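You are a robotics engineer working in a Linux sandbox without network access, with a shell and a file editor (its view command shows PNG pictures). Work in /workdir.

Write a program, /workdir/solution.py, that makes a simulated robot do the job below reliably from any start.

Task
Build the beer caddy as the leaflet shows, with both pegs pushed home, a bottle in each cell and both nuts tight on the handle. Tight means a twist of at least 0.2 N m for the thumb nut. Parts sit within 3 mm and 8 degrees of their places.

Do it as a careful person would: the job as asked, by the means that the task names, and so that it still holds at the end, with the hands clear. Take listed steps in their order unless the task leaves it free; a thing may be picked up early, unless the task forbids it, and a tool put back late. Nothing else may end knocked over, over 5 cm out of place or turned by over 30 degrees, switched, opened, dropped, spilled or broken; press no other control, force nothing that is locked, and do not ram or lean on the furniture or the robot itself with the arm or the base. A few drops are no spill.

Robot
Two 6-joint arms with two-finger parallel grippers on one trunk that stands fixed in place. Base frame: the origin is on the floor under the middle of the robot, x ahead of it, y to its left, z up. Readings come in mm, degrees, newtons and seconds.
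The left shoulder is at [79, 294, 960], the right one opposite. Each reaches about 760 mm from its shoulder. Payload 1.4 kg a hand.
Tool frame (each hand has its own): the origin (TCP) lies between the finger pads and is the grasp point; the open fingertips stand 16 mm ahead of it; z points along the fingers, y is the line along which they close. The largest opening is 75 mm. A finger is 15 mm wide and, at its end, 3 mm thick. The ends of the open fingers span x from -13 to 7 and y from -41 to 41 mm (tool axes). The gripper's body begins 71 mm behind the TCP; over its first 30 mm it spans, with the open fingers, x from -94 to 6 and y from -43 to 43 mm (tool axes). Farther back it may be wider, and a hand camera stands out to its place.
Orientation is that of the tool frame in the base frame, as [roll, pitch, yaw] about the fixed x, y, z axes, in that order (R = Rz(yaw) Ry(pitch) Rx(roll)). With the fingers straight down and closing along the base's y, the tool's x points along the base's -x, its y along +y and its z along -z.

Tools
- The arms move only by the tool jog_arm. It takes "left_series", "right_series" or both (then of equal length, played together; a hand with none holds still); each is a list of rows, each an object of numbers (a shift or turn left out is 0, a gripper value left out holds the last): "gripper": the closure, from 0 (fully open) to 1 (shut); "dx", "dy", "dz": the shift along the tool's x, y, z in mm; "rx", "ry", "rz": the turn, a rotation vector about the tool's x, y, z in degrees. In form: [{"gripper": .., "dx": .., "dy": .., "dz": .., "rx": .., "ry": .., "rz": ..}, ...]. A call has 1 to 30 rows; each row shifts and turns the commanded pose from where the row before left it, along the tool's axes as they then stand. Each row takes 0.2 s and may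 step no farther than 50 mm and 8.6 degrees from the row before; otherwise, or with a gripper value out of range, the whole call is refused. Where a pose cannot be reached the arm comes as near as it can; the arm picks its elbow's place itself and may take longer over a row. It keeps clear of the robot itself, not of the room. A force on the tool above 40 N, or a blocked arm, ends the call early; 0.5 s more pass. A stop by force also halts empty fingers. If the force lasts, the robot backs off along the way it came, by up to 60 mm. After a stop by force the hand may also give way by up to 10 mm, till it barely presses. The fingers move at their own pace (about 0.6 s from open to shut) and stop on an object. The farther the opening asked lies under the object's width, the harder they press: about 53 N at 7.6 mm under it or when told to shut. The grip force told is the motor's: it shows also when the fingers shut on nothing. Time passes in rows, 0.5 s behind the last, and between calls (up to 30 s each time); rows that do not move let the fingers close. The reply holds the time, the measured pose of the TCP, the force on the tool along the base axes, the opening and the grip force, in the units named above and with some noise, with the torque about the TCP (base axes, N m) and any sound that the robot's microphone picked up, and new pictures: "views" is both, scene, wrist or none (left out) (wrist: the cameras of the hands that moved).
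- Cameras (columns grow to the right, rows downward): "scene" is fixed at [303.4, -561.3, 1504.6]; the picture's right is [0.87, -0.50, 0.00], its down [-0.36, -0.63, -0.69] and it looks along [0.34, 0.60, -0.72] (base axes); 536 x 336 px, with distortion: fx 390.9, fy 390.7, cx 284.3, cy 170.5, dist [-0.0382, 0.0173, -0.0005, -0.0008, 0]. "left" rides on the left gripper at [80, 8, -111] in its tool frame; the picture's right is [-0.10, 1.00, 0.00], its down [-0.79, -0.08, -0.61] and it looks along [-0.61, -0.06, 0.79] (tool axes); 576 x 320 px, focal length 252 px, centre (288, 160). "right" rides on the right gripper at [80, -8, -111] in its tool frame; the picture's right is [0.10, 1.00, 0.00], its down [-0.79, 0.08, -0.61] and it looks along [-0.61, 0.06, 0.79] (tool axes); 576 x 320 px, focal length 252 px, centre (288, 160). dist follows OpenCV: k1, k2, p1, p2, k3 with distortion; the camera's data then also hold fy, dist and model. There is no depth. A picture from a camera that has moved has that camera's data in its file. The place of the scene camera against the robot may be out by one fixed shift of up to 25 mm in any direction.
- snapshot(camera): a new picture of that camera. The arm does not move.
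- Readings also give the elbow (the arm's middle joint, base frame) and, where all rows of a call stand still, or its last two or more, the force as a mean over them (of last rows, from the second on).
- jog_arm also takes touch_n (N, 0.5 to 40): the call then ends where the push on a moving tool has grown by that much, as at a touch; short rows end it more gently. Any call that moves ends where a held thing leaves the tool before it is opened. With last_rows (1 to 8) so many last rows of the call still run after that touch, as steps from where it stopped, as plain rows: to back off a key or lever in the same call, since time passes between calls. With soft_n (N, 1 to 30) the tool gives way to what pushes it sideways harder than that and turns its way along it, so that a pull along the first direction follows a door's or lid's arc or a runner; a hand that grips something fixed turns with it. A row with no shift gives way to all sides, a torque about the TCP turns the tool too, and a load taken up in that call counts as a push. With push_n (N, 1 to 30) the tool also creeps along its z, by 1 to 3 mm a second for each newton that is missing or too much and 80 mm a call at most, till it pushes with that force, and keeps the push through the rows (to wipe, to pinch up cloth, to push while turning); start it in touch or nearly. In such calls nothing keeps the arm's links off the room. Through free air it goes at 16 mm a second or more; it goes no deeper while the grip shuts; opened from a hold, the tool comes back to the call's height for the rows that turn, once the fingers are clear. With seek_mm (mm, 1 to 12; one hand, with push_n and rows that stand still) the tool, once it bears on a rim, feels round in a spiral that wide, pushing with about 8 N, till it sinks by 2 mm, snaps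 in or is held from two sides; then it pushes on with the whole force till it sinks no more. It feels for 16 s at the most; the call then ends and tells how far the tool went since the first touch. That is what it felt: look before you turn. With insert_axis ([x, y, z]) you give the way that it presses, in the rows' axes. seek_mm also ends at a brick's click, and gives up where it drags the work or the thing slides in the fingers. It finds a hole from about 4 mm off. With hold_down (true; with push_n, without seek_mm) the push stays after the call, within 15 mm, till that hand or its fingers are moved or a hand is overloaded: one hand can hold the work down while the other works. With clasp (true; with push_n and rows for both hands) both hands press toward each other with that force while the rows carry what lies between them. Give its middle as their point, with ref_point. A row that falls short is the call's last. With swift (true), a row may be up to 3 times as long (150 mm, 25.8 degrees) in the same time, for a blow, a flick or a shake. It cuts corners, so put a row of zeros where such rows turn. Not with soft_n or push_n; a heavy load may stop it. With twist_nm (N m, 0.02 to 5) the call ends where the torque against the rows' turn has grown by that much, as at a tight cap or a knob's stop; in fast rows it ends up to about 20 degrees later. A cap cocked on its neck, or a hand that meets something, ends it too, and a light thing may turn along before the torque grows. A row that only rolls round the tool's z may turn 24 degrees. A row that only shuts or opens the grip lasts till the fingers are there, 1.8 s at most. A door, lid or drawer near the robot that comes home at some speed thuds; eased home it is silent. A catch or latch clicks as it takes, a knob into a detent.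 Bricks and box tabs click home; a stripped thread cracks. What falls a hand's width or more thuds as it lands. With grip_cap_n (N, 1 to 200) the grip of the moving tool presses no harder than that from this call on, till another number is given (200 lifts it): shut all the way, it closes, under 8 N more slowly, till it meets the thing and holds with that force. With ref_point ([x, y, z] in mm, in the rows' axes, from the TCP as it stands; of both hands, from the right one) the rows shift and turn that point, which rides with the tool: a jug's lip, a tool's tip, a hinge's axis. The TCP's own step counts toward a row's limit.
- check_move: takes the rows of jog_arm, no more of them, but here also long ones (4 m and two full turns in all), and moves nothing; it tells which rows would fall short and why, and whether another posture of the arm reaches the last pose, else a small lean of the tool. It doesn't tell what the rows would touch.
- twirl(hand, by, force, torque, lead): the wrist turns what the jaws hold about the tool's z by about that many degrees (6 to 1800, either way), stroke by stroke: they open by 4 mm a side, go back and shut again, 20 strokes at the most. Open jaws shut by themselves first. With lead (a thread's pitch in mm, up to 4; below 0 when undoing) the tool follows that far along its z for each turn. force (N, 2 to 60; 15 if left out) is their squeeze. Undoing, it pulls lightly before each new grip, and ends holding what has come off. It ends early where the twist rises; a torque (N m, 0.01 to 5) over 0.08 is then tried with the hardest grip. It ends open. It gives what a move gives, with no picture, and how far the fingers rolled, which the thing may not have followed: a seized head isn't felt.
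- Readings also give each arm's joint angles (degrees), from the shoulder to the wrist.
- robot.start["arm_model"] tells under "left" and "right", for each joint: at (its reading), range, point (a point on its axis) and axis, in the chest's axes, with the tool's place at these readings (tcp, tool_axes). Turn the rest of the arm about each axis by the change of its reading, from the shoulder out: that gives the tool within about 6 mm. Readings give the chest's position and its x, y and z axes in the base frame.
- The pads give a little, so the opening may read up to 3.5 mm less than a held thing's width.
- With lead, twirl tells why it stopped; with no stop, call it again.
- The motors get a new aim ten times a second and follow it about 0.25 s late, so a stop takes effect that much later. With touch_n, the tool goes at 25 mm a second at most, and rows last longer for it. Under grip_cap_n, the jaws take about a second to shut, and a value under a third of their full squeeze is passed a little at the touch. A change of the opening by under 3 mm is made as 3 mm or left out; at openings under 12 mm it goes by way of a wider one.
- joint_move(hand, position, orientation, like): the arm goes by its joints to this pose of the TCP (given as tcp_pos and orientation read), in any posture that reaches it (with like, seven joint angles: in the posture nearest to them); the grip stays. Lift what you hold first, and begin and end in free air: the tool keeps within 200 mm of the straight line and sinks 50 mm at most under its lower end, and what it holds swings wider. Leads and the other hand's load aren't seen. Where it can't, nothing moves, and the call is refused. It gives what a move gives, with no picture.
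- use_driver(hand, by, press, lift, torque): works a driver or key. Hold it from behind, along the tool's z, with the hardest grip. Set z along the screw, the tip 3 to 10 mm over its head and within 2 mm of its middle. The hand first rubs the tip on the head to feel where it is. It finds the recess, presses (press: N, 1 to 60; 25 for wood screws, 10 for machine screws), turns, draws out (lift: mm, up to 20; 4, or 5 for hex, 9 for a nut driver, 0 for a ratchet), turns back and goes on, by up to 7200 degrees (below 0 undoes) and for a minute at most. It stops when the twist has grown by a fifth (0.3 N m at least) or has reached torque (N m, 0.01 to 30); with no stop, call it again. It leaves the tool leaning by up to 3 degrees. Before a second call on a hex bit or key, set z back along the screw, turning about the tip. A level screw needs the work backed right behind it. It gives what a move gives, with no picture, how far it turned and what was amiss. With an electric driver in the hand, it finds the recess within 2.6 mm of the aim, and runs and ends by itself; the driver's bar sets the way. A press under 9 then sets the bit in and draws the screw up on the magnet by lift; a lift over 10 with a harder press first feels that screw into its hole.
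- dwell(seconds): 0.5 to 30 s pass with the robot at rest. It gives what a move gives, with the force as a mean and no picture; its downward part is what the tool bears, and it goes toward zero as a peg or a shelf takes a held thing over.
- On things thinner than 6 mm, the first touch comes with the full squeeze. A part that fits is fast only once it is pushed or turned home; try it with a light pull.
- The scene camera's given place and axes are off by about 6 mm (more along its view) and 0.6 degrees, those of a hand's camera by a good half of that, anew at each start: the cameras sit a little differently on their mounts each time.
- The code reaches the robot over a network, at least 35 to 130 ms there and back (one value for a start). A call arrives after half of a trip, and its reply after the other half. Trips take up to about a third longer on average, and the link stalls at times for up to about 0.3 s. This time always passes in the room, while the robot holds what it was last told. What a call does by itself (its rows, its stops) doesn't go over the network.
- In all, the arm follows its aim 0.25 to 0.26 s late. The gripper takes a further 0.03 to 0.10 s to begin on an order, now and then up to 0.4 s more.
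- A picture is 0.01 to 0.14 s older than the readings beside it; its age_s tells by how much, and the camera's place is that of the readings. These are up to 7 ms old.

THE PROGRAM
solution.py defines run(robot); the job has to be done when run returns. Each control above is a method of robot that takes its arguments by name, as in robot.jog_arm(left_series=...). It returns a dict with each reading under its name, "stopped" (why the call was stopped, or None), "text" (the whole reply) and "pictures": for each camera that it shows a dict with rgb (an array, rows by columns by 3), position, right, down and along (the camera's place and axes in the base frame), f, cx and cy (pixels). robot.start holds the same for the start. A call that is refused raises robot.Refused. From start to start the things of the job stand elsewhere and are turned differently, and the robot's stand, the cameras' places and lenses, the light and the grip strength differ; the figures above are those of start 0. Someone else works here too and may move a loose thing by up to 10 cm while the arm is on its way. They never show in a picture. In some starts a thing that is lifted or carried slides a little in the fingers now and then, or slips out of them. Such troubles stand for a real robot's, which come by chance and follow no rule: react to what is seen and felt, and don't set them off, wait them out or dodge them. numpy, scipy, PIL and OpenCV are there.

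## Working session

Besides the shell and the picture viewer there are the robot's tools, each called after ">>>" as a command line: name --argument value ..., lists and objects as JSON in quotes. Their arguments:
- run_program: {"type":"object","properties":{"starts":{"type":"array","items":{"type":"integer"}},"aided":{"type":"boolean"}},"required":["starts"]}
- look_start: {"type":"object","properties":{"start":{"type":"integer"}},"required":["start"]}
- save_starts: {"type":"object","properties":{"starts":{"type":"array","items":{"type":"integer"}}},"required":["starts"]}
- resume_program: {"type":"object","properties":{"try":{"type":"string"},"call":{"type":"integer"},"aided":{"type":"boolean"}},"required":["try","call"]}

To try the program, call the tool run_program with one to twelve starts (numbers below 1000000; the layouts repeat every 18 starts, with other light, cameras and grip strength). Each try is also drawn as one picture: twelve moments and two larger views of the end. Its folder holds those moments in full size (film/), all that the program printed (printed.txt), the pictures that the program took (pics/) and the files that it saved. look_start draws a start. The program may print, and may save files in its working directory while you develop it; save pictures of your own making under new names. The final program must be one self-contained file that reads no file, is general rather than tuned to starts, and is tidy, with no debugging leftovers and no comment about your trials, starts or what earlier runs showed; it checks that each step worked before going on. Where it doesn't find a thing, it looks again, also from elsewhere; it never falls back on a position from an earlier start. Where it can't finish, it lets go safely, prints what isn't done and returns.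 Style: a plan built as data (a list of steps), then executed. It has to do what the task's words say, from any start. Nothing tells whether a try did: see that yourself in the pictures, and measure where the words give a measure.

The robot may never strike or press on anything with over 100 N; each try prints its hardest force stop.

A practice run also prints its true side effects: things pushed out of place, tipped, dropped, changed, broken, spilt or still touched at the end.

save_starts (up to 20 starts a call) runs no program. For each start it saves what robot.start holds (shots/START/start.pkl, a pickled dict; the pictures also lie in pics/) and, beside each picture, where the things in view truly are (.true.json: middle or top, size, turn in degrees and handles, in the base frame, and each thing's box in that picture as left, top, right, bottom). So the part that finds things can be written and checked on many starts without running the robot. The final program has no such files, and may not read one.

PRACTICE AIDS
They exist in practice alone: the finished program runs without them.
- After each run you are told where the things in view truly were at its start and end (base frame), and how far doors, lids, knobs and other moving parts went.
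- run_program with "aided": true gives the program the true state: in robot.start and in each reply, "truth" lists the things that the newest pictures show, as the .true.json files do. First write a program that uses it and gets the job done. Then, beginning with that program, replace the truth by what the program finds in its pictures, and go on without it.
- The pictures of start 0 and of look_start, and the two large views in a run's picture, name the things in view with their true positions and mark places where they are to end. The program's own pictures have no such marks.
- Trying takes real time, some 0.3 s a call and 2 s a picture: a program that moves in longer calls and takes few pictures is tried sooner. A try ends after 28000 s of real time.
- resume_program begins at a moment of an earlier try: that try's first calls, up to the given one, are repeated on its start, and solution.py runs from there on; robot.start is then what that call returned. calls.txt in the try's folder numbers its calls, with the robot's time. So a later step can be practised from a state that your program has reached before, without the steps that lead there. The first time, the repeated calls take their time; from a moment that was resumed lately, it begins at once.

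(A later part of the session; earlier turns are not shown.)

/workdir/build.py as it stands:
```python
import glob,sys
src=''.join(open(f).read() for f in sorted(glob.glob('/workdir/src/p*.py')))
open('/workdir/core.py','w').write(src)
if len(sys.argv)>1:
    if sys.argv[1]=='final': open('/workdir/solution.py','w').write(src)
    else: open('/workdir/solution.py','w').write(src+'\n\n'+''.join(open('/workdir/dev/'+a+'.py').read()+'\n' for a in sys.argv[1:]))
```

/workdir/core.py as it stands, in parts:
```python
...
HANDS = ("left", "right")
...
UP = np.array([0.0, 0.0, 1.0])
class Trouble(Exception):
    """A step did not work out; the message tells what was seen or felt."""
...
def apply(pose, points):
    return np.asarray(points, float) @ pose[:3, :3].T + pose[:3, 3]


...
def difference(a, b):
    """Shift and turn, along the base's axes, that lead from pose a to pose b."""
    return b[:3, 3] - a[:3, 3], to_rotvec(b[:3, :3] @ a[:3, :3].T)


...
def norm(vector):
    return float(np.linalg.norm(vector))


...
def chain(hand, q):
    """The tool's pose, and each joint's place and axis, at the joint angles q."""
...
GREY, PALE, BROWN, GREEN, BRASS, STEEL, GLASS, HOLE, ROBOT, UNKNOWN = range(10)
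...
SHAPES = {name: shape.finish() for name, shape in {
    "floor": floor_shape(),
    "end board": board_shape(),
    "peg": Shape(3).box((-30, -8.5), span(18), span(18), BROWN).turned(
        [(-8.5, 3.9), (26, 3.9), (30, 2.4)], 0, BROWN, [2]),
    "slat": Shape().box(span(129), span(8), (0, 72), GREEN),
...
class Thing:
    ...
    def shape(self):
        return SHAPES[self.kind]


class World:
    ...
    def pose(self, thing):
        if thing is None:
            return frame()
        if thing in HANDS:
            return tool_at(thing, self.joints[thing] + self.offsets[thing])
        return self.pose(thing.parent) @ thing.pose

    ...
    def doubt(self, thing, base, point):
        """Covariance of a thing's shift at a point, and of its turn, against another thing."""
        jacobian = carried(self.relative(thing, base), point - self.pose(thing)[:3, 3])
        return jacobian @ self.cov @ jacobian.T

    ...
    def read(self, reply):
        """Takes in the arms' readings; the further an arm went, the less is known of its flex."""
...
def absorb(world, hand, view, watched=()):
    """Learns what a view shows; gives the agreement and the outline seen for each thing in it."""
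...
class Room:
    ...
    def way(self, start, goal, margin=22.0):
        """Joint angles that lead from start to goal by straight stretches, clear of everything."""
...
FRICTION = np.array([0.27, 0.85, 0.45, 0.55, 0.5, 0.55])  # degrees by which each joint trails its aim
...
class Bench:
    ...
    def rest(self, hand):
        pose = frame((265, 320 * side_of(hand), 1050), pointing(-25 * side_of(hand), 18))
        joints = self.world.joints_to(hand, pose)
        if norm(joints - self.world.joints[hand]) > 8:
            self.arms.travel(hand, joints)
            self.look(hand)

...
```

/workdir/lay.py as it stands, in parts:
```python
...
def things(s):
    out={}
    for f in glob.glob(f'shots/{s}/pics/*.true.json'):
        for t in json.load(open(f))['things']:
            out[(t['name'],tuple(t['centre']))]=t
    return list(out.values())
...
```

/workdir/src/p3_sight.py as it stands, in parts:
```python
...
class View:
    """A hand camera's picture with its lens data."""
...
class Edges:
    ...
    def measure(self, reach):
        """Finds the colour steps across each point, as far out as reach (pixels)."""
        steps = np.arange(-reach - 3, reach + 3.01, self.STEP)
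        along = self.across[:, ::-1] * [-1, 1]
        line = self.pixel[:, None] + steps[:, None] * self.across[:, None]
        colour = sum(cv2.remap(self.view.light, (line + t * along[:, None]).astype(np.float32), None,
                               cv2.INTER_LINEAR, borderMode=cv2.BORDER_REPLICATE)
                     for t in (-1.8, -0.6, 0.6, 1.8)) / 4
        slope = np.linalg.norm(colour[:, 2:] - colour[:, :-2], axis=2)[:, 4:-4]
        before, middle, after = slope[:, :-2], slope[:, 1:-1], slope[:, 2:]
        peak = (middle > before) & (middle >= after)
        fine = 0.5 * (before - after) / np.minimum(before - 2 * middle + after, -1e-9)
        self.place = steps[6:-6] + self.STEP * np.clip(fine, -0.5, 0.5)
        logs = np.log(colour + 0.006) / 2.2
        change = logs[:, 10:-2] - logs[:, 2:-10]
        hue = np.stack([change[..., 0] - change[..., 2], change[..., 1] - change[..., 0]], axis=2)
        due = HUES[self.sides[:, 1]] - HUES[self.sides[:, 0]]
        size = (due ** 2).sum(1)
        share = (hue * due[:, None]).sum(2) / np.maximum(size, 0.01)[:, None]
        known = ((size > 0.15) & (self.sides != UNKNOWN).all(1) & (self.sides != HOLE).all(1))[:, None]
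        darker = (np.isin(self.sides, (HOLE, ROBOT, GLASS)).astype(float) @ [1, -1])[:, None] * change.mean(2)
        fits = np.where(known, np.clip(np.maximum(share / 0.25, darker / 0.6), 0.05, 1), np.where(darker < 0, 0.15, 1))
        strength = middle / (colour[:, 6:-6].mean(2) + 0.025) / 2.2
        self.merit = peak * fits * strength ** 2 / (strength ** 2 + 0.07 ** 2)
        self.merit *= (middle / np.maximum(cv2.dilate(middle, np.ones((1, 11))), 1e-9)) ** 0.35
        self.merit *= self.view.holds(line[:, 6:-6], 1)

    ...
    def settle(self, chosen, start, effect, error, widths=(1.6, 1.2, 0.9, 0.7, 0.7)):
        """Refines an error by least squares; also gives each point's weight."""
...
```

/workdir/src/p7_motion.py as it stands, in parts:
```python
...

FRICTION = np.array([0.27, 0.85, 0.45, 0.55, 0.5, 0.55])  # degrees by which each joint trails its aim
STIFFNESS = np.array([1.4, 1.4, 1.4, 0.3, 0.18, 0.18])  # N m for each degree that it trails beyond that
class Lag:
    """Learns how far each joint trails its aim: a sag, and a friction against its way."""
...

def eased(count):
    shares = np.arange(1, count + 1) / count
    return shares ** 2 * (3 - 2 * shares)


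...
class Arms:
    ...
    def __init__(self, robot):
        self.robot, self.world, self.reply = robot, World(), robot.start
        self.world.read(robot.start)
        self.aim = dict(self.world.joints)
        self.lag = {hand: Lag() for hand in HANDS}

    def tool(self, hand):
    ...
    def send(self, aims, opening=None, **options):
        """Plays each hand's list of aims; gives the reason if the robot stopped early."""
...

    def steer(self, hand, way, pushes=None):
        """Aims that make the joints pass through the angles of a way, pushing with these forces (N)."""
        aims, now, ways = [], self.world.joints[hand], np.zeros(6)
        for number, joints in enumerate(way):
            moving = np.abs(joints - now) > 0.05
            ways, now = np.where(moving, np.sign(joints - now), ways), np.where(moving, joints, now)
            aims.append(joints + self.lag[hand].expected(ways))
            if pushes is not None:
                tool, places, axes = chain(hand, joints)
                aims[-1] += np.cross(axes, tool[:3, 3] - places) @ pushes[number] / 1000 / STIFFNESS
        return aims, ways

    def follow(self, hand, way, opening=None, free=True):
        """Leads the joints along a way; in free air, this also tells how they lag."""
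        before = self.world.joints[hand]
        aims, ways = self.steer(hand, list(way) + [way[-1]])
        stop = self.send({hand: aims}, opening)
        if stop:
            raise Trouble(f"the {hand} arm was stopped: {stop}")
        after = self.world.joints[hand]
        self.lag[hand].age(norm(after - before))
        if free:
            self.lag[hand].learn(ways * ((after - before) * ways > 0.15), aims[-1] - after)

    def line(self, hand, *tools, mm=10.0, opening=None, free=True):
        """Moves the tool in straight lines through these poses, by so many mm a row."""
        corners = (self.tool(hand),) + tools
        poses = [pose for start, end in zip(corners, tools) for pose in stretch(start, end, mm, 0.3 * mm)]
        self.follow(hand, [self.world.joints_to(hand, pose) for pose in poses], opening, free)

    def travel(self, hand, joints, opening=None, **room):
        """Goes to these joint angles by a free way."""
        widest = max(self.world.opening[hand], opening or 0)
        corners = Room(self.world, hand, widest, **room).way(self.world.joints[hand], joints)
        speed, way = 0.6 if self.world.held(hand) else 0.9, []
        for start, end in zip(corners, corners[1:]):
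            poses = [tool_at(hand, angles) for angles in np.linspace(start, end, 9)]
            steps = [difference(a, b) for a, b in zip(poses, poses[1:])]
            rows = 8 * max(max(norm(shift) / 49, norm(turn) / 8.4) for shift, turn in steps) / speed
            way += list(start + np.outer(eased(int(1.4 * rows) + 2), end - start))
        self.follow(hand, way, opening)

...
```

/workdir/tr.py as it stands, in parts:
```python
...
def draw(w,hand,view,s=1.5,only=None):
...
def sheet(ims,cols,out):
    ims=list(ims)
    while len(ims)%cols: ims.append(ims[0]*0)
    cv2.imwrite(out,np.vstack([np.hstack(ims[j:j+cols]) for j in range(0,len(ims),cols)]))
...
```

View /workdir/v/a.png

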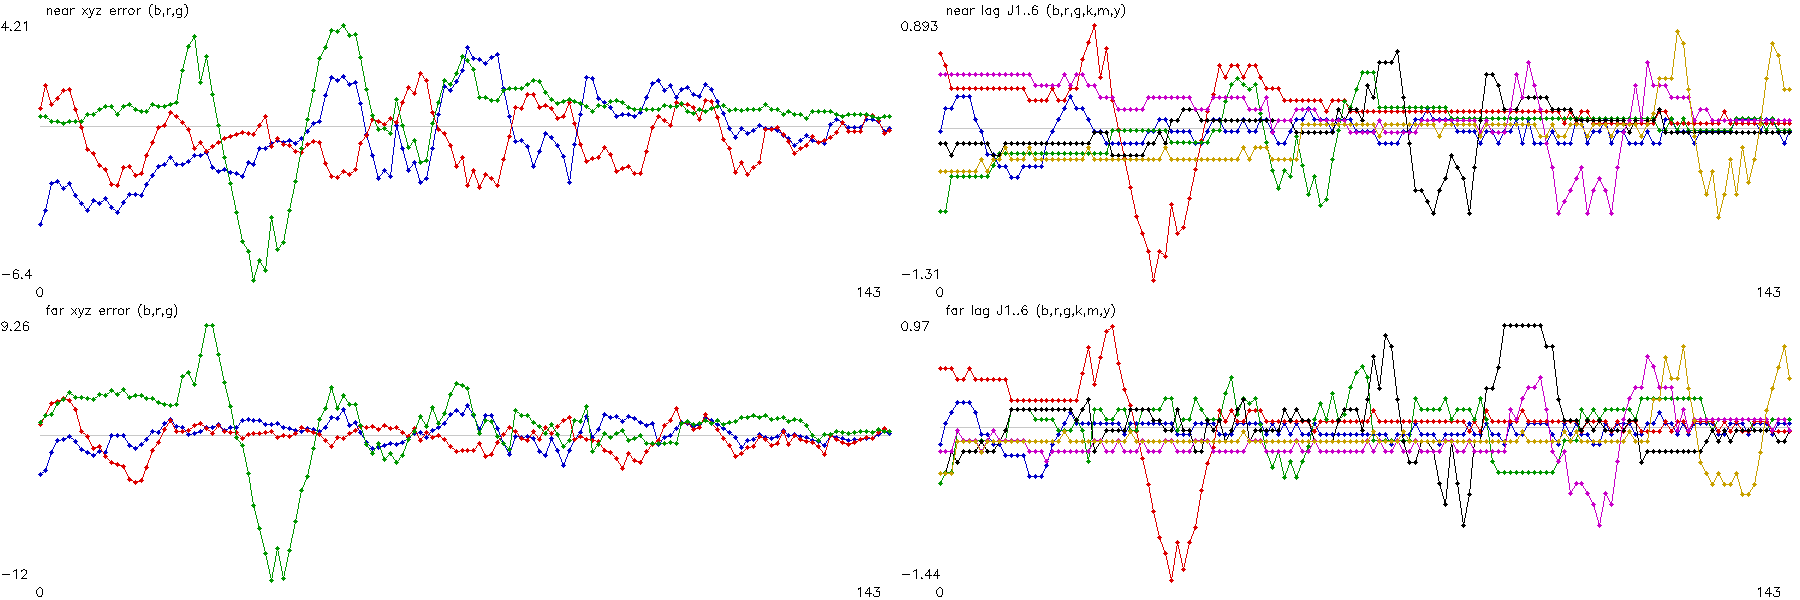

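```bash
cd /workdir; cat > k4.py <<'E'
from tr import *
import sys
from scipy.optimize import least_squares
def grav(h,q):
    tool,pl,ax=chain(h,q); cg=[(pl[1]+pl[2])/2,(pl[2]+pl[3])/2,pl[4],apply(tool,[-30,0,-110])]; m=[1.3,1.0,.6,.9]; first=[1,2,3,5]
    t=np.zeros(6)
    for c,mm,f in zip(cg,m,first): t[:f+1]+=(np.cross(ax,c-pl)@[0,0,-9.81*mm]/1000)[:f+1]
    return t
D=[]
for run in sys.argv[1:]:
  for c in pickle.load(open(run+'/calls.pkl','rb')):
    h=c.get('hand')
    if not h or c['held'][h] not in(None,'nut','peg') or (c['reply'][h+'_gripper_width']<20 and not c['held'][h]) or (not c['free'] and np.abs(c['reply'][h+'_ft_force']).max()>2.5): continue
    q=c['after'][h]; tool,pl,ax=chain(h,q); J=np.c_[np.radians(np.cross(ax,tool[:3,3]-pl)),ax].T
    D.append((np.array(c['aims'][h]),c['before'][h],q,J,grav(h,q),len(c['way'])))
print(len(D))
def res(p,mode):
    out=[]
    for A,q,q1,J,g,n in D:
        F=p[:6]+(p[12:18]*np.abs(g) if mode>1 else 0); sag=p[6:12]*(mode>0)+(p[18:24]*g if mode>2 else 0)
        for a in A: q=np.clip(q,a-sag-F,a-sag+F)
        out.append(J@(q1-q)*[1,1,1,2,2,2])
    return np.r_[np.ravel(out),p[12:]*3]
big=np.array([d[-1]>10 for d in D])
def show(t,r): r=r[:-12].reshape(-1,6)/[1,1,1,2,2,2]; print(t,'short',np.sqrt((r[~big]**2).mean(0)),'long',np.sqrt((r[big]**2).mean(0)))
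p0=np.r_[FRICTION,np.zeros(18)]; show('fixed',res(p0,0))
for mode in range(4):
    o=least_squares(res,p0,args=(mode,),loss='soft_l1',f_scale=1.5); show(mode,o.fun); print('   ',o.x.reshape(4,6)[:mode+1].round(3).tolist())
E
OMP_NUM_THREADS=1 python k4.py runs/010_start* | cut -c1-250
```

```text
50
fixed short [1.34 1.14 2.46 0.26 0.26 0.22] long [1.63 1.22 1.35 0.21 0.34 0.17]
0 short [1.29 1.13 2.45 0.27 0.26 0.14] long [1.61 1.21 1.22 0.22 0.29 0.14]
    [[0.264, 0.823, 0.427, 0.674, 0.446, 0.431]]
1 short [0.96 0.93 2.11 0.22 0.2  0.12] long [1.61 1.16 1.01 0.23 0.36 0.13]
    [[0.266, 0.894, 0.399, 0.597, 0.431, 0.408], [-0.027, -0.157, -0.031, -0.054, -0.068, -0.001]]
2 short [0.88 0.87 1.47 0.16 0.15 0.13] long [1.64 1.12 0.95 0.24 0.32 0.13]
    [[0.267, 0.143, 0.081, 0.523, 0.434, 0.408], [-0.016, -0.255, -0.001, -0.058, -0.034, 0.012], [-0.0, 0.077, 0.062, 0.242, 0.038, 0.016]]
3 short [0.85 0.87 1.47 0.16 0.15 0.13] long [1.6  1.09 0.89 0.22 0.3  0.13]
    [[0.267, 0.148, 0.143, 0.52, 0.435, 0.408], [-0.017, 0.032, -0.477, -0.011, -0.038, 0.005], [0.0, 0.078, 0.048, 0.26, 0.066, 0.017], [-0.0, -0.028, 0.098, -0.181, -0.009, -0.019]]
```

```bash
cd /workdir; grep -A0 "move" runs/010_start9/log.txt | sed -n '11,16p' | cut -c1-150; python - <<'E'
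from tr import *
for c in pickle.load(open('runs/010_start9/calls.pkl','rb')):
    if c['held']['left']=='bottle':
        h='left'; q=c['after'][h]; tool,pl,ax=chain(h,q); r=c['reply']
        print(c['n'],'tau',np.cross(ax,tool[:3,3]-pl)@np.array(r[h+'_ft_force'])/1000+ax@np.array(r[h+'_ft_torque']),'unit',np.cross(ax,tool[:3,3]-pl)@[0,0,-1e-3],'lag',c['aims'][h][-1]-q,r['left_finger_force'],r['left_gripper_width'])
E
```

```text
--
      move 14 left rows 4 err [ 1.4 -0.5  1.1] [-0.1  0.   0.1] F [0.  0.5 0.4] w 24.5
      move 15 left rows 4 err [0.4 1.1 2.2] [ 0.  -0.3  0.3] F [1.3 0.6 3.3] w 24.5
      move 17 left rows 6 err [-0.7 -0.7 -1. ] [-0. -0. -0.] F [ 0.8  0.6 -1.2] w 42.5
--
      move 19 left rows 25 err [ 0.9  1.2 -1.1] [0.  0.2 0.5] F [ 1.  -0.2  0.3] w 50.5
25 tau [-0.3   1.8   1.58  0.54  0.12 -0.05] unit [ 0.    0.43  0.37  0.13  0.   -0.  ] lag [-0.13 -2.62 -1.4  -2.23  0.1   0.14] 58.8 28.1
28 tau [ 0.19  1.2   1.06  0.26 -0.05  0.05] unit [ 0.    0.33  0.37  0.13  0.01 -0.  ] lag [-0.47 -1.36 -0.37 -4.3  -0.43 -0.24] 58.9 28.1
30 tau [ 0.13  0.42  0.66  0.35 -0.05 -0.02] unit [ 0.    0.34  0.36  0.14  0.   -0.  ] lag [-0.02  0.39 -0.19 -3.39  0.39 -0.52] 59.1 28.1
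31 tau [-0.21 -0.11  0.29  0.33  0.06  0.02] unit [ 0.    0.35  0.37  0.15  0.   -0.  ] lag [-0.3   0.24  0.31 -3.4  -0.22 -0.32] 58.7 28.1
```

```bash
cd /workdir; python - <<'E'
s=open('src/p7_motion.py').read()
a=s.index('FRICTION = np'); b=s.index('def eased')
s=s[:a]+'''STIFFNESS = np.array([1.4, 1.4, 1.4, 0.175, 0.175, 0.175])  # N m for each degree that a joint trails its aim
FRICTION = np.array([0.27, 0.15, 0.1, 0.52, 0.44, 0.41])  # degrees by which it trails when it bears nothing
BEARING = np.array([0.0, 0.077, 0.06, 0.2, 0.05, 0.02])  # further degrees for each N m that it bears
WEIGHTS = {"bottle": 3.5, "end board": 1.4, "nut": 0.5, "slat": 0.4, "handle": 0.4,
           "notched divider": 0.3, "forked divider": 0.3, "peg": 0.05}  # N


def torques(places, axes, point, force):
    return np.cross(axes, point - places) @ force / 1000


def own_weight(tool, places, axes):
    """The torques with which the joints hold up the arm itself."""
    links = [((places[1] + places[2]) / 2, 12.8, 2), ((places[2] + places[3]) / 2, 9.8, 3),
             (places[4], 5.9, 4), (apply(tool, [-30, 0, -110]), 8.8, 6)]
    return sum(torques(places, axes, point, weight * UP) * (np.arange(6) < joints) for point, weight, joints in links)


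'''+s[b:]
s=s.replace('''        self.lag = {hand: Lag() for hand in HANDS}
''','''        self.sag = {hand: np.array([0, -0.2, 0, 0, 0, 0]) for hand in HANDS}
''')
a=s.index('    def steer'); b=s.index('    def line')
s=s[:a]+'''    def steer(self, hand, way, pushes=None):
        """Aims that make the joints pass through the angles of a way in spite of load and friction.

        pushes: for each of them, a point in the tool's frame and the force (N) to be exerted there.
        Also gives the angles at which the joints should come to rest."""
        aims, now, ways, held = [], self.world.joints[hand], np.zeros(6), self.world.held(hand)
        for number, joints in enumerate(way):
            moving = np.abs(joints - now) > 0.05
            ways, now = np.where(moving, np.sign(joints - now), ways), np.where(moving, joints, now)
            tool, places, axes = chain(hand, joints)
            loads = [] if pushes is None else [pushes[number]]
            if held:
                loads.append((apply(held.pose, held.shape.corners.mean(0) * [1, 1, 0.8]), WEIGHTS[held.kind] * UP))
            load = sum(torques(places, axes, apply(tool, point), force) for point, force in loads)
            friction = FRICTION + BEARING * np.abs(own_weight(tool, places, axes) + load)
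            aims.append(joints + self.sag[hand] + load / STIFFNESS + ways * friction)
        return aims, ways

    def follow(self, hand, way, opening=None, free=True):
        """Leads the joints along a way; in free air, this also tells how they sag."""
        aims, ways = self.steer(hand, list(way) + [way[-1]])
        stop = self.send({hand: aims}, opening)
        if stop:
            raise Trouble(f"the {hand} arm was stopped: {stop}")
        if free:
            self.sag[hand] = self.sag[hand] + 0.3 * np.abs(ways) * np.clip(way[-1] - self.world.joints[hand], -1, 1)

'''+s[b:]
s=s.replace('''        Also gives the angles at which the joints should come to rest."""''','''        Also gives the way in which each joint went last."""''')
s=s.replace('''    def travel(self''','''    def settle(self, hand, tool, within=1.2, tries=3):
        """Nudges the tool until it is so near to a pose."""
        for _ in range(tries):
            shift, turn = difference(self.tool(hand), tool)
            if norm(shift) < within and norm(turn) < 0.6 * within:
                return
            self.line(hand, tool, mm=3)

    def travel(self''')
open('src/p7_motion.py','w').write(s)
s=open('src/p3_sight.py').read()
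s=s.replace('''        fits = np.where(known, np.clip(np.maximum(share / 0.25, darker / 0.6), 0.05, 1), np.where(darker < 0, 0.15, 1))
''','''        paler = ((self.sides == PALE).astype(float) @ [-1, 1])[:, None] * change.mean(2) * (self.sides == GREY).any(1)[:, None]
        fits = np.maximum(share / 0.25, np.maximum(darker, paler) / 0.6)
        fits = np.where(known, np.clip(fits, 0.05, 1), np.where(darker < 0, 0.15, 1))
''')
open('src/p3_sight.py','w').write(s)
E
python build.py; cat >> tr.py <<'E'
def load(f,robot=None):
    import core
    class U(pickle.Unpickler):
        def persistent_load(s,p): return SHAPES[p[1]] if p[0]=='S' else robot if p[0]=='R' else getattr(core,p[1])
    return U(open(f,'rb')).load()
def loadview(f):
    w,hand,rgb,fl,watched=load(f); return w,hand,View(dict(rgb=rgb,f=fl,cx=288,cy=160)),watched
E
cat > k5.py <<'E'
from tr import *
ims=[]
for seed in range(6):
    w,h,v,_=loadview('runs/010_start0/w0002.pkl'); w.random=np.random.default_rng(seed)
    if seed==0: ims.append(draw(w,h,v,1)); print([np.sqrt(np.diag(w.doubt(t,w.camera[h],w.pose(t)[:3,3]))) for t in w.things[:1]])
    sc=absorb(w,h,v); print(' '.join(f'{t.kind[:6]}:{a:.2f}/{o:.0f}' for t,(a,o) in sc.items())); ims.append(draw(w,h,v,1))
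sheet(ims[:6],3,'v/a.png')
E
python k5.py
```

```text
[array([4.52, 3.94, 2.95, 0.43, 0.74, 0.45])]
slat r:0.82/61 slat:0.00/48 forked:0.11/50 board :0.01/43 end bo:0.25/35 end bo:0.74/67 floor:0.76/111
slat r:0.82/61 slat:0.00/48 forked:0.10/50 board :0.01/43 end bo:0.25/35 end bo:0.74/67 floor:0.76/111
slat r:0.83/61 slat:0.01/49 forked:0.10/50 board :0.06/41 end bo:0.64/37 end bo:0.78/67 floor:0.75/112
slat r:0.83/61 slat:0.00/48 forked:0.10/50 board :0.01/43 end bo:0.25/35 end bo:0.73/67 floor:0.76/111
slat r:0.82/61 slat:0.00/48 forked:0.10/50 board :0.01/43 end bo:0.25/35 end bo:0.74/67 floor:0.76/111
slat r:0.83/61 slat:0.01/49 forked:0.10/50 board :0.05/42 end bo:0.63/37 end bo:0.78/67 floor:0.75/112
```

View /workdir/v/a.png

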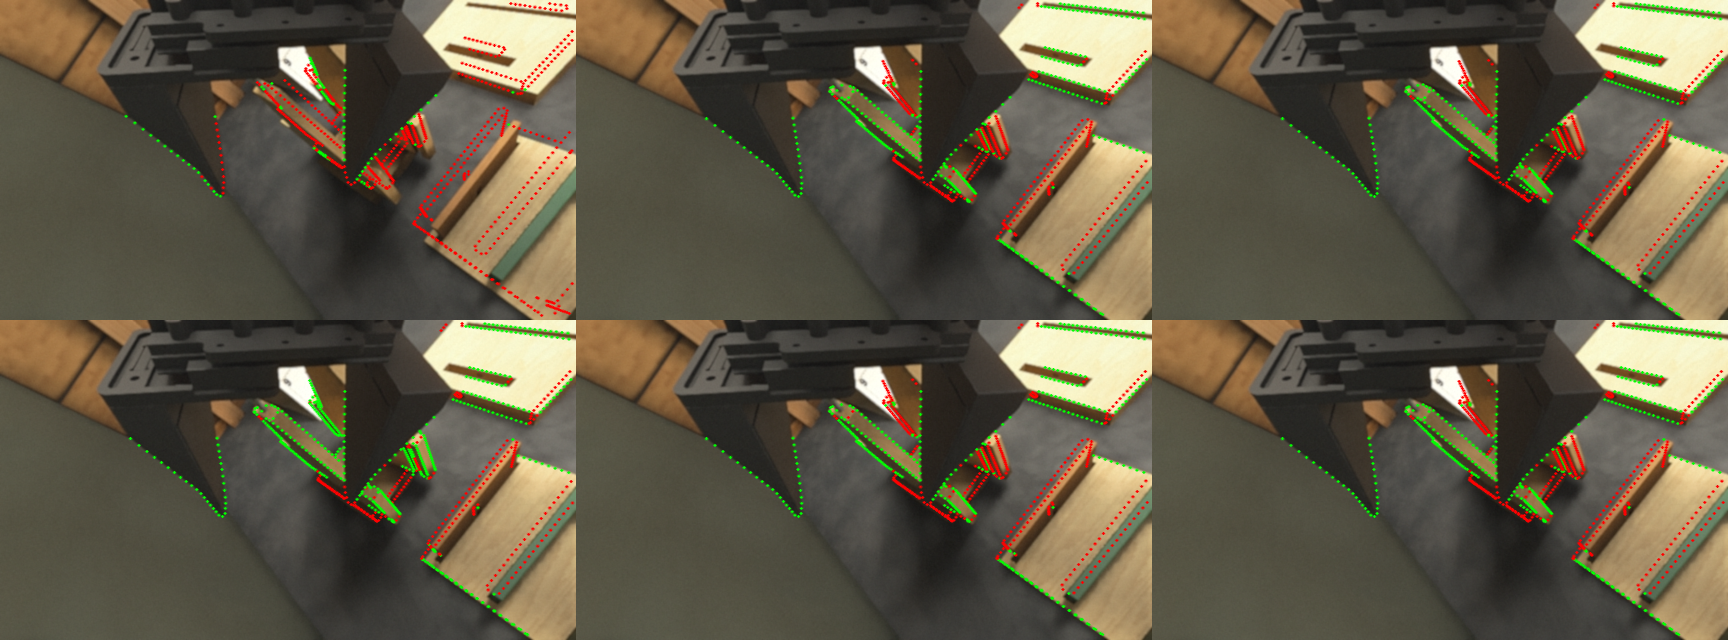

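```bash
cd /workdir && ls && wc -l src/*.py dev/*.py && cat build.py && cat src/p1_geometry.py src/p2_shapes.py
```

```text
__pycache__
an1.py
base0.py
build.py
cal1.pkl
cal1.py
cal2.pkl
cal2.py
cal3.py
cal_shapes.py
core.py
crop.py
dev
k1.py
k2.py
k3.py
k4.py
k5.py
kin0.py
lay.py
mock.py
mont.py
pics
runs
shots
solution.py
src
start0
t1.py
t2.py
t3.py
t4.py
t5.py
t6.py
t7.py
t8.py
t9.py
tr.py
up.py
v
  183 src/p1_geometry.py
  204 src/p2_shapes.py
  209 src/p3_sight.py
  236 src/p4_world.py
  175 src/p5_finding.py
  257 src/p6_planning.py
  137 src/p7_motion.py
  239 src/p8_handling.py
  219 src/p9_bench.py
    7 dev/e1.py
   35 dev/fine.py
   73 dev/log.py
 1974 total
import glob,sys
src=''.join(open(f).read() for f in sorted(glob.glob('/workdir/src/p*.py')))
open('/workdir/core.py','w').write(src)
if len(sys.argv)>1:
    if sys.argv[1]=='final': open('/workdir/solution.py','w').write(src)
    else: open('/workdir/solution.py','w').write(src+'\n\n'+''.join(open('/workdir/dev/'+a+'.py').read()+'\n' for a in sys.argv[1:]))
import functools
import itertools
from collections import namedtuple

import cv2
import numpy as np
from scipy.spatial import ConvexHull
from scipy.spatial.transform import Rotation

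HANDS = ("left", "right")
BENCH_Z = 740.0
UP = np.array([0.0, 0.0, 1.0])


class Trouble(Exception):
    """A step did not work out; the message tells what was seen or felt."""


class NoWay(Trouble):
    """An arm can't get to a pose without touching something."""


# ---------------------------------------------------------------- geometry (mm and degrees)

def rot(axis, degrees):
    c, s = np.cos(np.radians(degrees)), np.sin(np.radians(degrees))
    if axis == "x":
        return np.array([[1, 0, 0], [0, c, -s], [0, s, c]])
    if axis == "y":
        return np.array([[c, 0, s], [0, 1, 0], [-s, 0, c]])
    return np.array([[c, -s, 0], [s, c, 0], [0, 0, 1]])


def frame(position=(0, 0, 0), rotation=None):
    pose = np.eye(4)
    pose[:3, 3] = position
    if rotation is not None:
        pose[:3, :3] = rotation
    return pose


def flat(x, y, z, yaw=0.0):
    return frame((x, y, z), rot("z", yaw))


def inv(pose):
    return frame(-pose[:3, :3].T @ pose[:3, 3], pose[:3, :3].T)


def apply(pose, points):
    return np.asarray(points, float) @ pose[:3, :3].T + pose[:3, 3]


def shifted(pose, offset):
    return frame(pose[:3, 3] + offset, pose[:3, :3])


def raised(pose, mm):
    return shifted(pose, mm * UP)


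def backed(tool, mm=50.0):
    return tool @ frame((0, 0, -mm))


def from_rotvec(degrees):
    return cv2.Rodrigues(np.radians(np.asarray(degrees, float)))[0]


def to_rotvec(rotation):
    return Rotation.from_matrix(rotation).as_rotvec(degrees=True)


def difference(a, b):
    """Shift and turn, along the base's axes, that lead from pose a to pose b."""
    return b[:3, 3] - a[:3, 3], to_rotvec(b[:3, :3] @ a[:3, :3].T)


def between(a, b, share):
    shift, turn = difference(a, b)
    return frame(a[:3, 3] + share * shift, from_rotvec(share * turn) @ a[:3, :3])


def turned_about(pose, point, turn):
    rotation = from_rotvec(turn)
    return frame(point + rotation @ (pose[:3, 3] - point), rotation @ pose[:3, :3])


def yaw_of(pose):
    return np.degrees(np.arctan2(pose[1, 0], pose[0, 0]))


def tilt_of(pose):
    return np.degrees(np.arccos(np.clip(pose[2, 2], -1, 1)))


def wrap(degrees, period=360.0):
    return (degrees + period / 2) % period - period / 2


def norm(vector):
    return float(np.linalg.norm(vector))


def unit(vectors):
    return vectors / np.maximum(np.linalg.norm(vectors, axis=-1, keepdims=True), 1e-9)


def pointing(yaw=0.0, pitch=0.0, roll=0.0):
    """Tool axes with the fingers down, then swung forward by pitch and turned by yaw."""
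    return rot("z", yaw) @ rot("y", -pitch) @ rot("x", roll) @ np.diag([-1.0, 1.0, -1.0])


# ---------------------------------------------------------------- the arms' kinematics

JOINT_LOW = np.array([-148.0, -88.0, 2.0, -88.0, 2.0, -118.0])
JOINT_HIGH = np.array([173.0, 118.0, 175.0, 88.0, 178.0, 118.0])
FLANGE_TO_TOOL = np.array([[0.0, 0.0, 1.0], [0.0, 1.0, 0.0], [-1.0, 0.0, 0.0]])
WRIST_TO_TCP = np.array([166.3, 0.0, -44.0])
UPPER_ARM, FOREARM, WRIST_LINK = 264.0, np.array([245.0, 0.0, 60.0]), 74.0


def side_of(hand):
    return 1.0 if hand == "left" else -1.0


def other(hand):
    return HANDS[hand == "left"]


def arm_base(hand):
    return np.array([60.0, 300.0 * side_of(hand), 960.0])


def chain(hand, q):
    """The tool's pose, and each joint's place and axis, at the joint angles q."""
    s = side_of(hand)
    r1 = rot("z", -s * q[0])
    r2 = r1 @ rot("y", q[1])
    r3 = r2 @ rot("y", q[2] - 90)
    r4 = r3 @ rot("y", q[3])
    r5 = r4 @ rot("z", s * (q[4] - 90))
    r6 = r5 @ rot("x", -s * q[5])
    base = arm_base(hand)
    shoulder = base + 20 * r1[:, 0]
    elbow = shoulder + UPPER_ARM * r2[:, 2]
    bend = elbow + r3 @ FOREARM
    wrist = bend + WRIST_LINK * r4[:, 0]
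    tool = frame(wrist + r6 @ WRIST_TO_TCP, r6 @ FLANGE_TO_TOOL)
    places = np.array([base, shoulder, elbow, bend, wrist, wrist])
    axes = np.array([-s * UP, r1[:, 1], r1[:, 1], r1[:, 1], s * r4[:, 2], -s * r5[:, 0]])
    return tool, places, axes


def tool_at(hand, q):
    return chain(hand, q)[0]


def joints_for(hand, tool):
    """Joint angles for a pose of the tool; beyond the reach, those of the straight arm."""
    s = side_of(hand)
    flange = tool[:3, :3] @ FLANGE_TO_TOOL.T
    wrist = tool[:3, 3] - flange @ WRIST_TO_TCP - arm_base(hand)
    swing = np.degrees(np.arctan2(wrist[1], wrist[0]))
    local = rot("z", -swing) @ flange
    side = np.degrees(np.arcsin(np.clip(local[1, 0], -1, 1)))
    dip = np.arctan2(-local[2, 0], local[0, 0])
    rest = (rot("y", np.degrees(dip)) @ rot("z", side)).T @ local
    roll = np.degrees(np.arctan2(rest[2, 1], rest[1, 1]))
    out = np.hypot(wrist[0], wrist[1]) - 20 - WRIST_LINK * np.cos(dip)
    up = wrist[2] + WRIST_LINK * np.sin(dip)
    a, b, d = UPPER_ARM, norm(FOREARM), max(np.hypot(out, up), 20.0)
    lean = np.arctan2(out, up) - np.arccos(np.clip((a * a + d * d - b * b) / (2 * a * d), -1, 1))
    elbow = np.arccos(np.clip((d * d - a * a - b * b) / (2 * a * b), -1, 1)) + np.arctan2(60, 245)
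    q2, q3 = np.degrees(lean), np.degrees(elbow)
    return np.array([-s * swing, q2, q3, np.degrees(dip) - q2 - q3 + 90, 90 + s * side, -s * roll])


def joint_room(q):
    """Degrees that are left to the nearest joint stop or to a straight elbow."""
    room = np.minimum(q - JOINT_LOW, JOINT_HIGH - q)
    room[2] = min(room[2], (q[2] - 24.0) / 2)
    return room.min()


# ---------------------------------------------------------------- shapes of the things

# Materials, with how warm (log red/blue) and how green (log green/red) each one looks.
GREY, PALE, BROWN, GREEN, BRASS, STEEL, GLASS, HOLE, ROBOT, UNKNOWN = range(10)
HUES = np.array([[0, 0], [0.7, -0.2], [1.0, -0.5], [-0.3, 0.6], [1.4, -0.3],
                 [0, 0], [0.2, -0.1], [0.7, -0.2], [0, 0], [0, 0]], float)

Solid = namedtuple("Solid", "corners normals offsets material")


def solid(corners, material):
    corners = np.asarray(corners, float)
    planes = ConvexHull(corners).equations
    planes = planes[np.unique(np.round(planes, 3) + 0.0, axis=0, return_index=True)[1]]
    return Solid(corners, planes[:, :3], -planes[:, 3], material)


def lift(outline, axis, level):
    """Points in space for an outline that is drawn across the given axis."""
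    return np.insert(np.asarray(outline, float), axis, level, axis=1)


def ring(radius, count=12, centre=(0, 0)):
    angles = np.arange(count) * 2 * np.pi / count
    return np.array(centre) + radius * np.c_[np.cos(angles), np.sin(angles)]


def rectangle(a0, a1, b0, b1):
    return [(a0, b0), (a1, b0), (a1, b1), (a0, b1)]


class Shape:
    """A thing as convex solids, with the straight edges and round outlines a camera may see."""

    def __init__(self, spacing=5.0):
        self.spacing = spacing
        self.solids, self.lines, self.rounds = [], [], []

    def outline(self, points):
        self.lines += list(zip(points, np.roll(points, -1, axis=0)))

    def prism(self, outline, axis, low, high, material, edges=True):
        bottom, top = lift(outline, axis, low), lift(outline, axis, high)
        self.solids.append(solid(np.vstack([bottom, top]), material))
        if edges:
            self.outline(bottom)
            self.outline(top)
            self.lines += list(zip(bottom, top))
        return self

    def box(self, x, y, z, material, edges=True):
        return self.prism(rectangle(*x, *y), 2, *z, material, edges)

    def hole(self, outline, axis, level):
        """The dark mouth of a hole or slot in a face."""
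        self.prism(outline, axis, level - 0.03, level + 0.03, HOLE, edges=False)
        self.outline(lift(outline, axis, level))
        return self

    def turned(self, profile, axis, material, rims=()):
        """A round piece from (level, radius) pairs; rims are the indices of its sharp circles."""
        for (z0, r0), (z1, r1) in zip(profile, profile[1:]):
            ends = [lift(ring(r0), axis, z0), lift(ring(r1), axis, z1)]
            self.solids.append(solid(np.vstack(ends), material))
            self.rounds.append((axis, z0, r0, z1, r1))
        for level, radius in (profile[i] for i in rims):
            self.outline(lift(ring(radius * 1.005, 20), axis, level))
        return self

    def inside(self, points):
        hit = np.zeros(points.shape[:-1], bool)
        for piece in self.solids:
            hit |= (points @ piece.normals.T <= piece.offsets).all(-1)
        return hit

    def finish(self):
        """Spreads points along the edges, leaving out seams between the solids."""
        self.corners = np.vstack([piece.corners for piece in self.solids])
        points, tangents, labels = [np.zeros((0, 3))], [np.zeros((0, 3))], [np.zeros(0, int)]
        for label, (a, b) in enumerate(self.lines):
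            count = max(1, round(norm(b - a) / self.spacing))
            points.append(a + np.outer((np.arange(count) + 0.5) / count, b - a))
            tangents.append(np.tile(unit(b - a), (count, 1)))
            labels.append(np.full(count, label))
        points, tangents, labels = np.vstack(points), np.vstack(tangents), np.concatenate(labels)
        across = unit(np.cross(tangents, [0.31, 0.53, 0.79]))
        around = ring(0.4, 16) @ np.stack([across, np.cross(tangents, across)], axis=1)
        filled = self.inside(points[:, None] + around).sum(1)
        mouths = np.zeros(len(points), bool)
        for piece in self.solids:
            if piece.material == HOLE:
                mouths |= (points @ piece.normals.T <= piece.offsets + 0.1).all(1)
        keep = mouths | ((filled != 8) & (filled < 15))
        self.points, self.tangents, self.labels = points[keep], tangents[keep], labels[keep]
        return self

    def edge_points(self, eye):
        """Edge points, their directions and their edges' numbers, as seen from a point."""
        points, tangents, labels = [self.points], [self.tangents], [self.labels]
        for number, (axis, z0, r0, z1, r1) in enumerate(self.rounds):
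            seen, slope = np.delete(eye, axis), (r1 - r0) / (z1 - z0)
            cosine = (r0 + slope * (eye[axis] - z0)) / max(norm(seen), 1e-6)
            if abs(cosine) >= 1:
                continue
            count = max(1, round((z1 - z0) / self.spacing))
            for way in (0, 1):
                angle = np.arctan2(seen[1], seen[0]) + (2 * way - 1) * np.arccos(cosine)
                out = np.array([[np.cos(angle), np.sin(angle)]])
                a, b = lift(r0 * out, axis, z0)[0], lift(r1 * out, axis, z1)[0]
                points.append(a + np.outer((np.arange(count) + 0.5) / count, b - a))
                tangents.append(np.tile(unit(b - a), (count, 1)))
                labels.append(np.full(count, len(self.lines) + 2 * number + way))
        return np.vstack(points), np.vstack(tangents), np.concatenate(labels)


def span(size, middle=0.0):
    return middle - size / 2, middle + size / 2


def floor_shape():
    shape = Shape().box(span(184), span(160), (0, 24), PALE)
    for end in (-1, 1):
        shape.hole(rectangle(*span(12.8, 66 * end), *span(80.8)), 2, 24)
        shape.hole(ring(4.25, 12, (0, 14)), 0, 92 * end)
    return shape.hole(rectangle(*span(6.8), *span(120.4)), 2, 24)


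def board_shape():
    shape = Shape().box(span(12), span(80), (0, 20), PALE).box((-6, 1), span(156), (20, 104), PALE)
    for across in ((-78, -69.2), (-60, 60), (69.2, 78)):
        shape.box((1, 6), across, (20, 104), PALE)
    shape.prism([(-52, 104), (52, 104), (15, 205), (-15, 205)], 0, -6, 6, PALE)
    return shape.turned([(205, 3), (237, 3)], 2, STEEL)


def divider_shape(whole, cut):
    shape = Shape().box(span(119), span(6), whole, BROWN)
    return shape.box((-59.5, -3.5), span(6), cut, BROWN).box((3.5, 59.5), span(6), cut, BROWN)


def handle_shape():
    shape = Shape().box(span(168), span(26), (0, 16), BROWN)
    return shape.hole(ring(3.7, 12, (-66, 0)), 2, 16).hole(ring(3.7, 12, (66, 0)), 2, 16)


def bottle_shape():
    shape = Shape().turned([(0, 27), (40, 27)], 2, GLASS, [1]).turned([(40, 27), (80, 27)], 2, UNKNOWN, [1])
    shape.turned([(80, 27), (100, 27), (120, 19.3), (140, 11.7), (158, 11.7)], 2, GLASS)
    return shape.turned([(158, 15), (168, 15)], 2, BRASS, [0, 1])


FINGER_TIP = np.array([(5.5, .1, 15.7), (5.5, 2.9, 15.7), (-5.4, .1, 15.7), (-5.4, 2, 15.7), (-17.3, .1, 2.6)])


def finger_shape(way):
    """A finger, with its pad in the plane y = 0; way tells on which side of it the finger lies."""
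    shape, mirror = Shape(4), np.array([1, way, 1])
    tip = FINGER_TIP * mirror
    knee = np.array([(6.1, 7.4, -11.7), (6.1, 1.6, -11.7), (-29.1, .6, -11.7), (-29.1, 5, -11.7)]) * mirror
    root = np.array([(7.4, 22.7, -52), (7.4, 4, -52), (-46.4, 1.8, -31), (-71, 4, -52), (-71, 20, -52)]) * mirror
    shape.solids += [solid(np.vstack([tip, knee]), ROBOT), solid(np.vstack([knee, root]), ROBOT)]
    shape.lines += [(tip[1], knee[0]), (knee[0], root[0]), (tip[0], tip[1]), (tip[0], tip[2]),
                    (tip[2], tip[4]), (tip[4], knee[2]), (knee[2], root[2])]
    return shape.box((-92, 7.5), sorted((4 * way, 24 * way)), (-70, -52), ROBOT, edges=False)


def hand_shape(side):
    shape = Shape().box((-94, 7), span(90), (-101, -70), ROBOT, edges=False)
    shape.box((-20, 7), sorted((0, 45 * side)), (-76, -62), ROBOT, edges=False)
    return shape.box((-74, -14), span(60), (-195, -101), ROBOT, edges=False)


def camera_shape(side):
    shape = Shape().box((74, 104), span(30, 8 * side), (-136, -106), ROBOT, edges=False)
    return shape.box((-14, 74), span(14, 4 * side), (-128, -112), ROBOT, edges=False)


SHAPES = {name: shape.finish() for name, shape in {
    "floor": floor_shape(),
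    "end board": board_shape(),
    "peg": Shape(3).box((-30, -8.5), span(18), span(18), BROWN).turned(
        [(-8.5, 3.9), (26, 3.9), (30, 2.4)], 0, BROWN, [2]),
    "slat": Shape().box(span(129), span(8), (0, 72), GREEN),
    "notched divider": divider_shape((0, 40), (40, 72)),
    "forked divider": divider_shape((32, 64), (0, 32)),
    "bottle": bottle_shape(),
    "handle": handle_shape(),
    "nut": Shape(3).turned([(0, 12.5), (14, 12.5)], 2, BRASS, [0, 1]).hole(ring(3.5), 2, 14),
    "board rack": Shape().box(span(104), span(100), (0, 23.6), PALE),
    "slat rack": Shape().box(span(124), span(146), (0, 13.8), PALE),
    "divider stand": Shape().box(span(133.5), span(27.5), (0, 13.8), PALE),
    "finger +": finger_shape(1), "finger -": finger_shape(-1),
    "left hand": hand_shape(1), "right hand": hand_shape(-1),
    "left camera": camera_shape(1), "right camera": camera_shape(-1),
    "link": Shape().box(span(310), span(70), span(70), ROBOT, edges=False),
    "wrist": Shape().box(span(140), span(70), span(80), ROBOT, edges=False),
}.items()}


def gripper_bodies(hand, opening):
    return [(SHAPES["finger +"], frame((0, opening / 2, 0))), (SHAPES["finger -"], frame((0, -opening / 2, 0))),
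            (SHAPES[hand + " hand"], frame()), (SHAPES[hand + " camera"], frame())]
```

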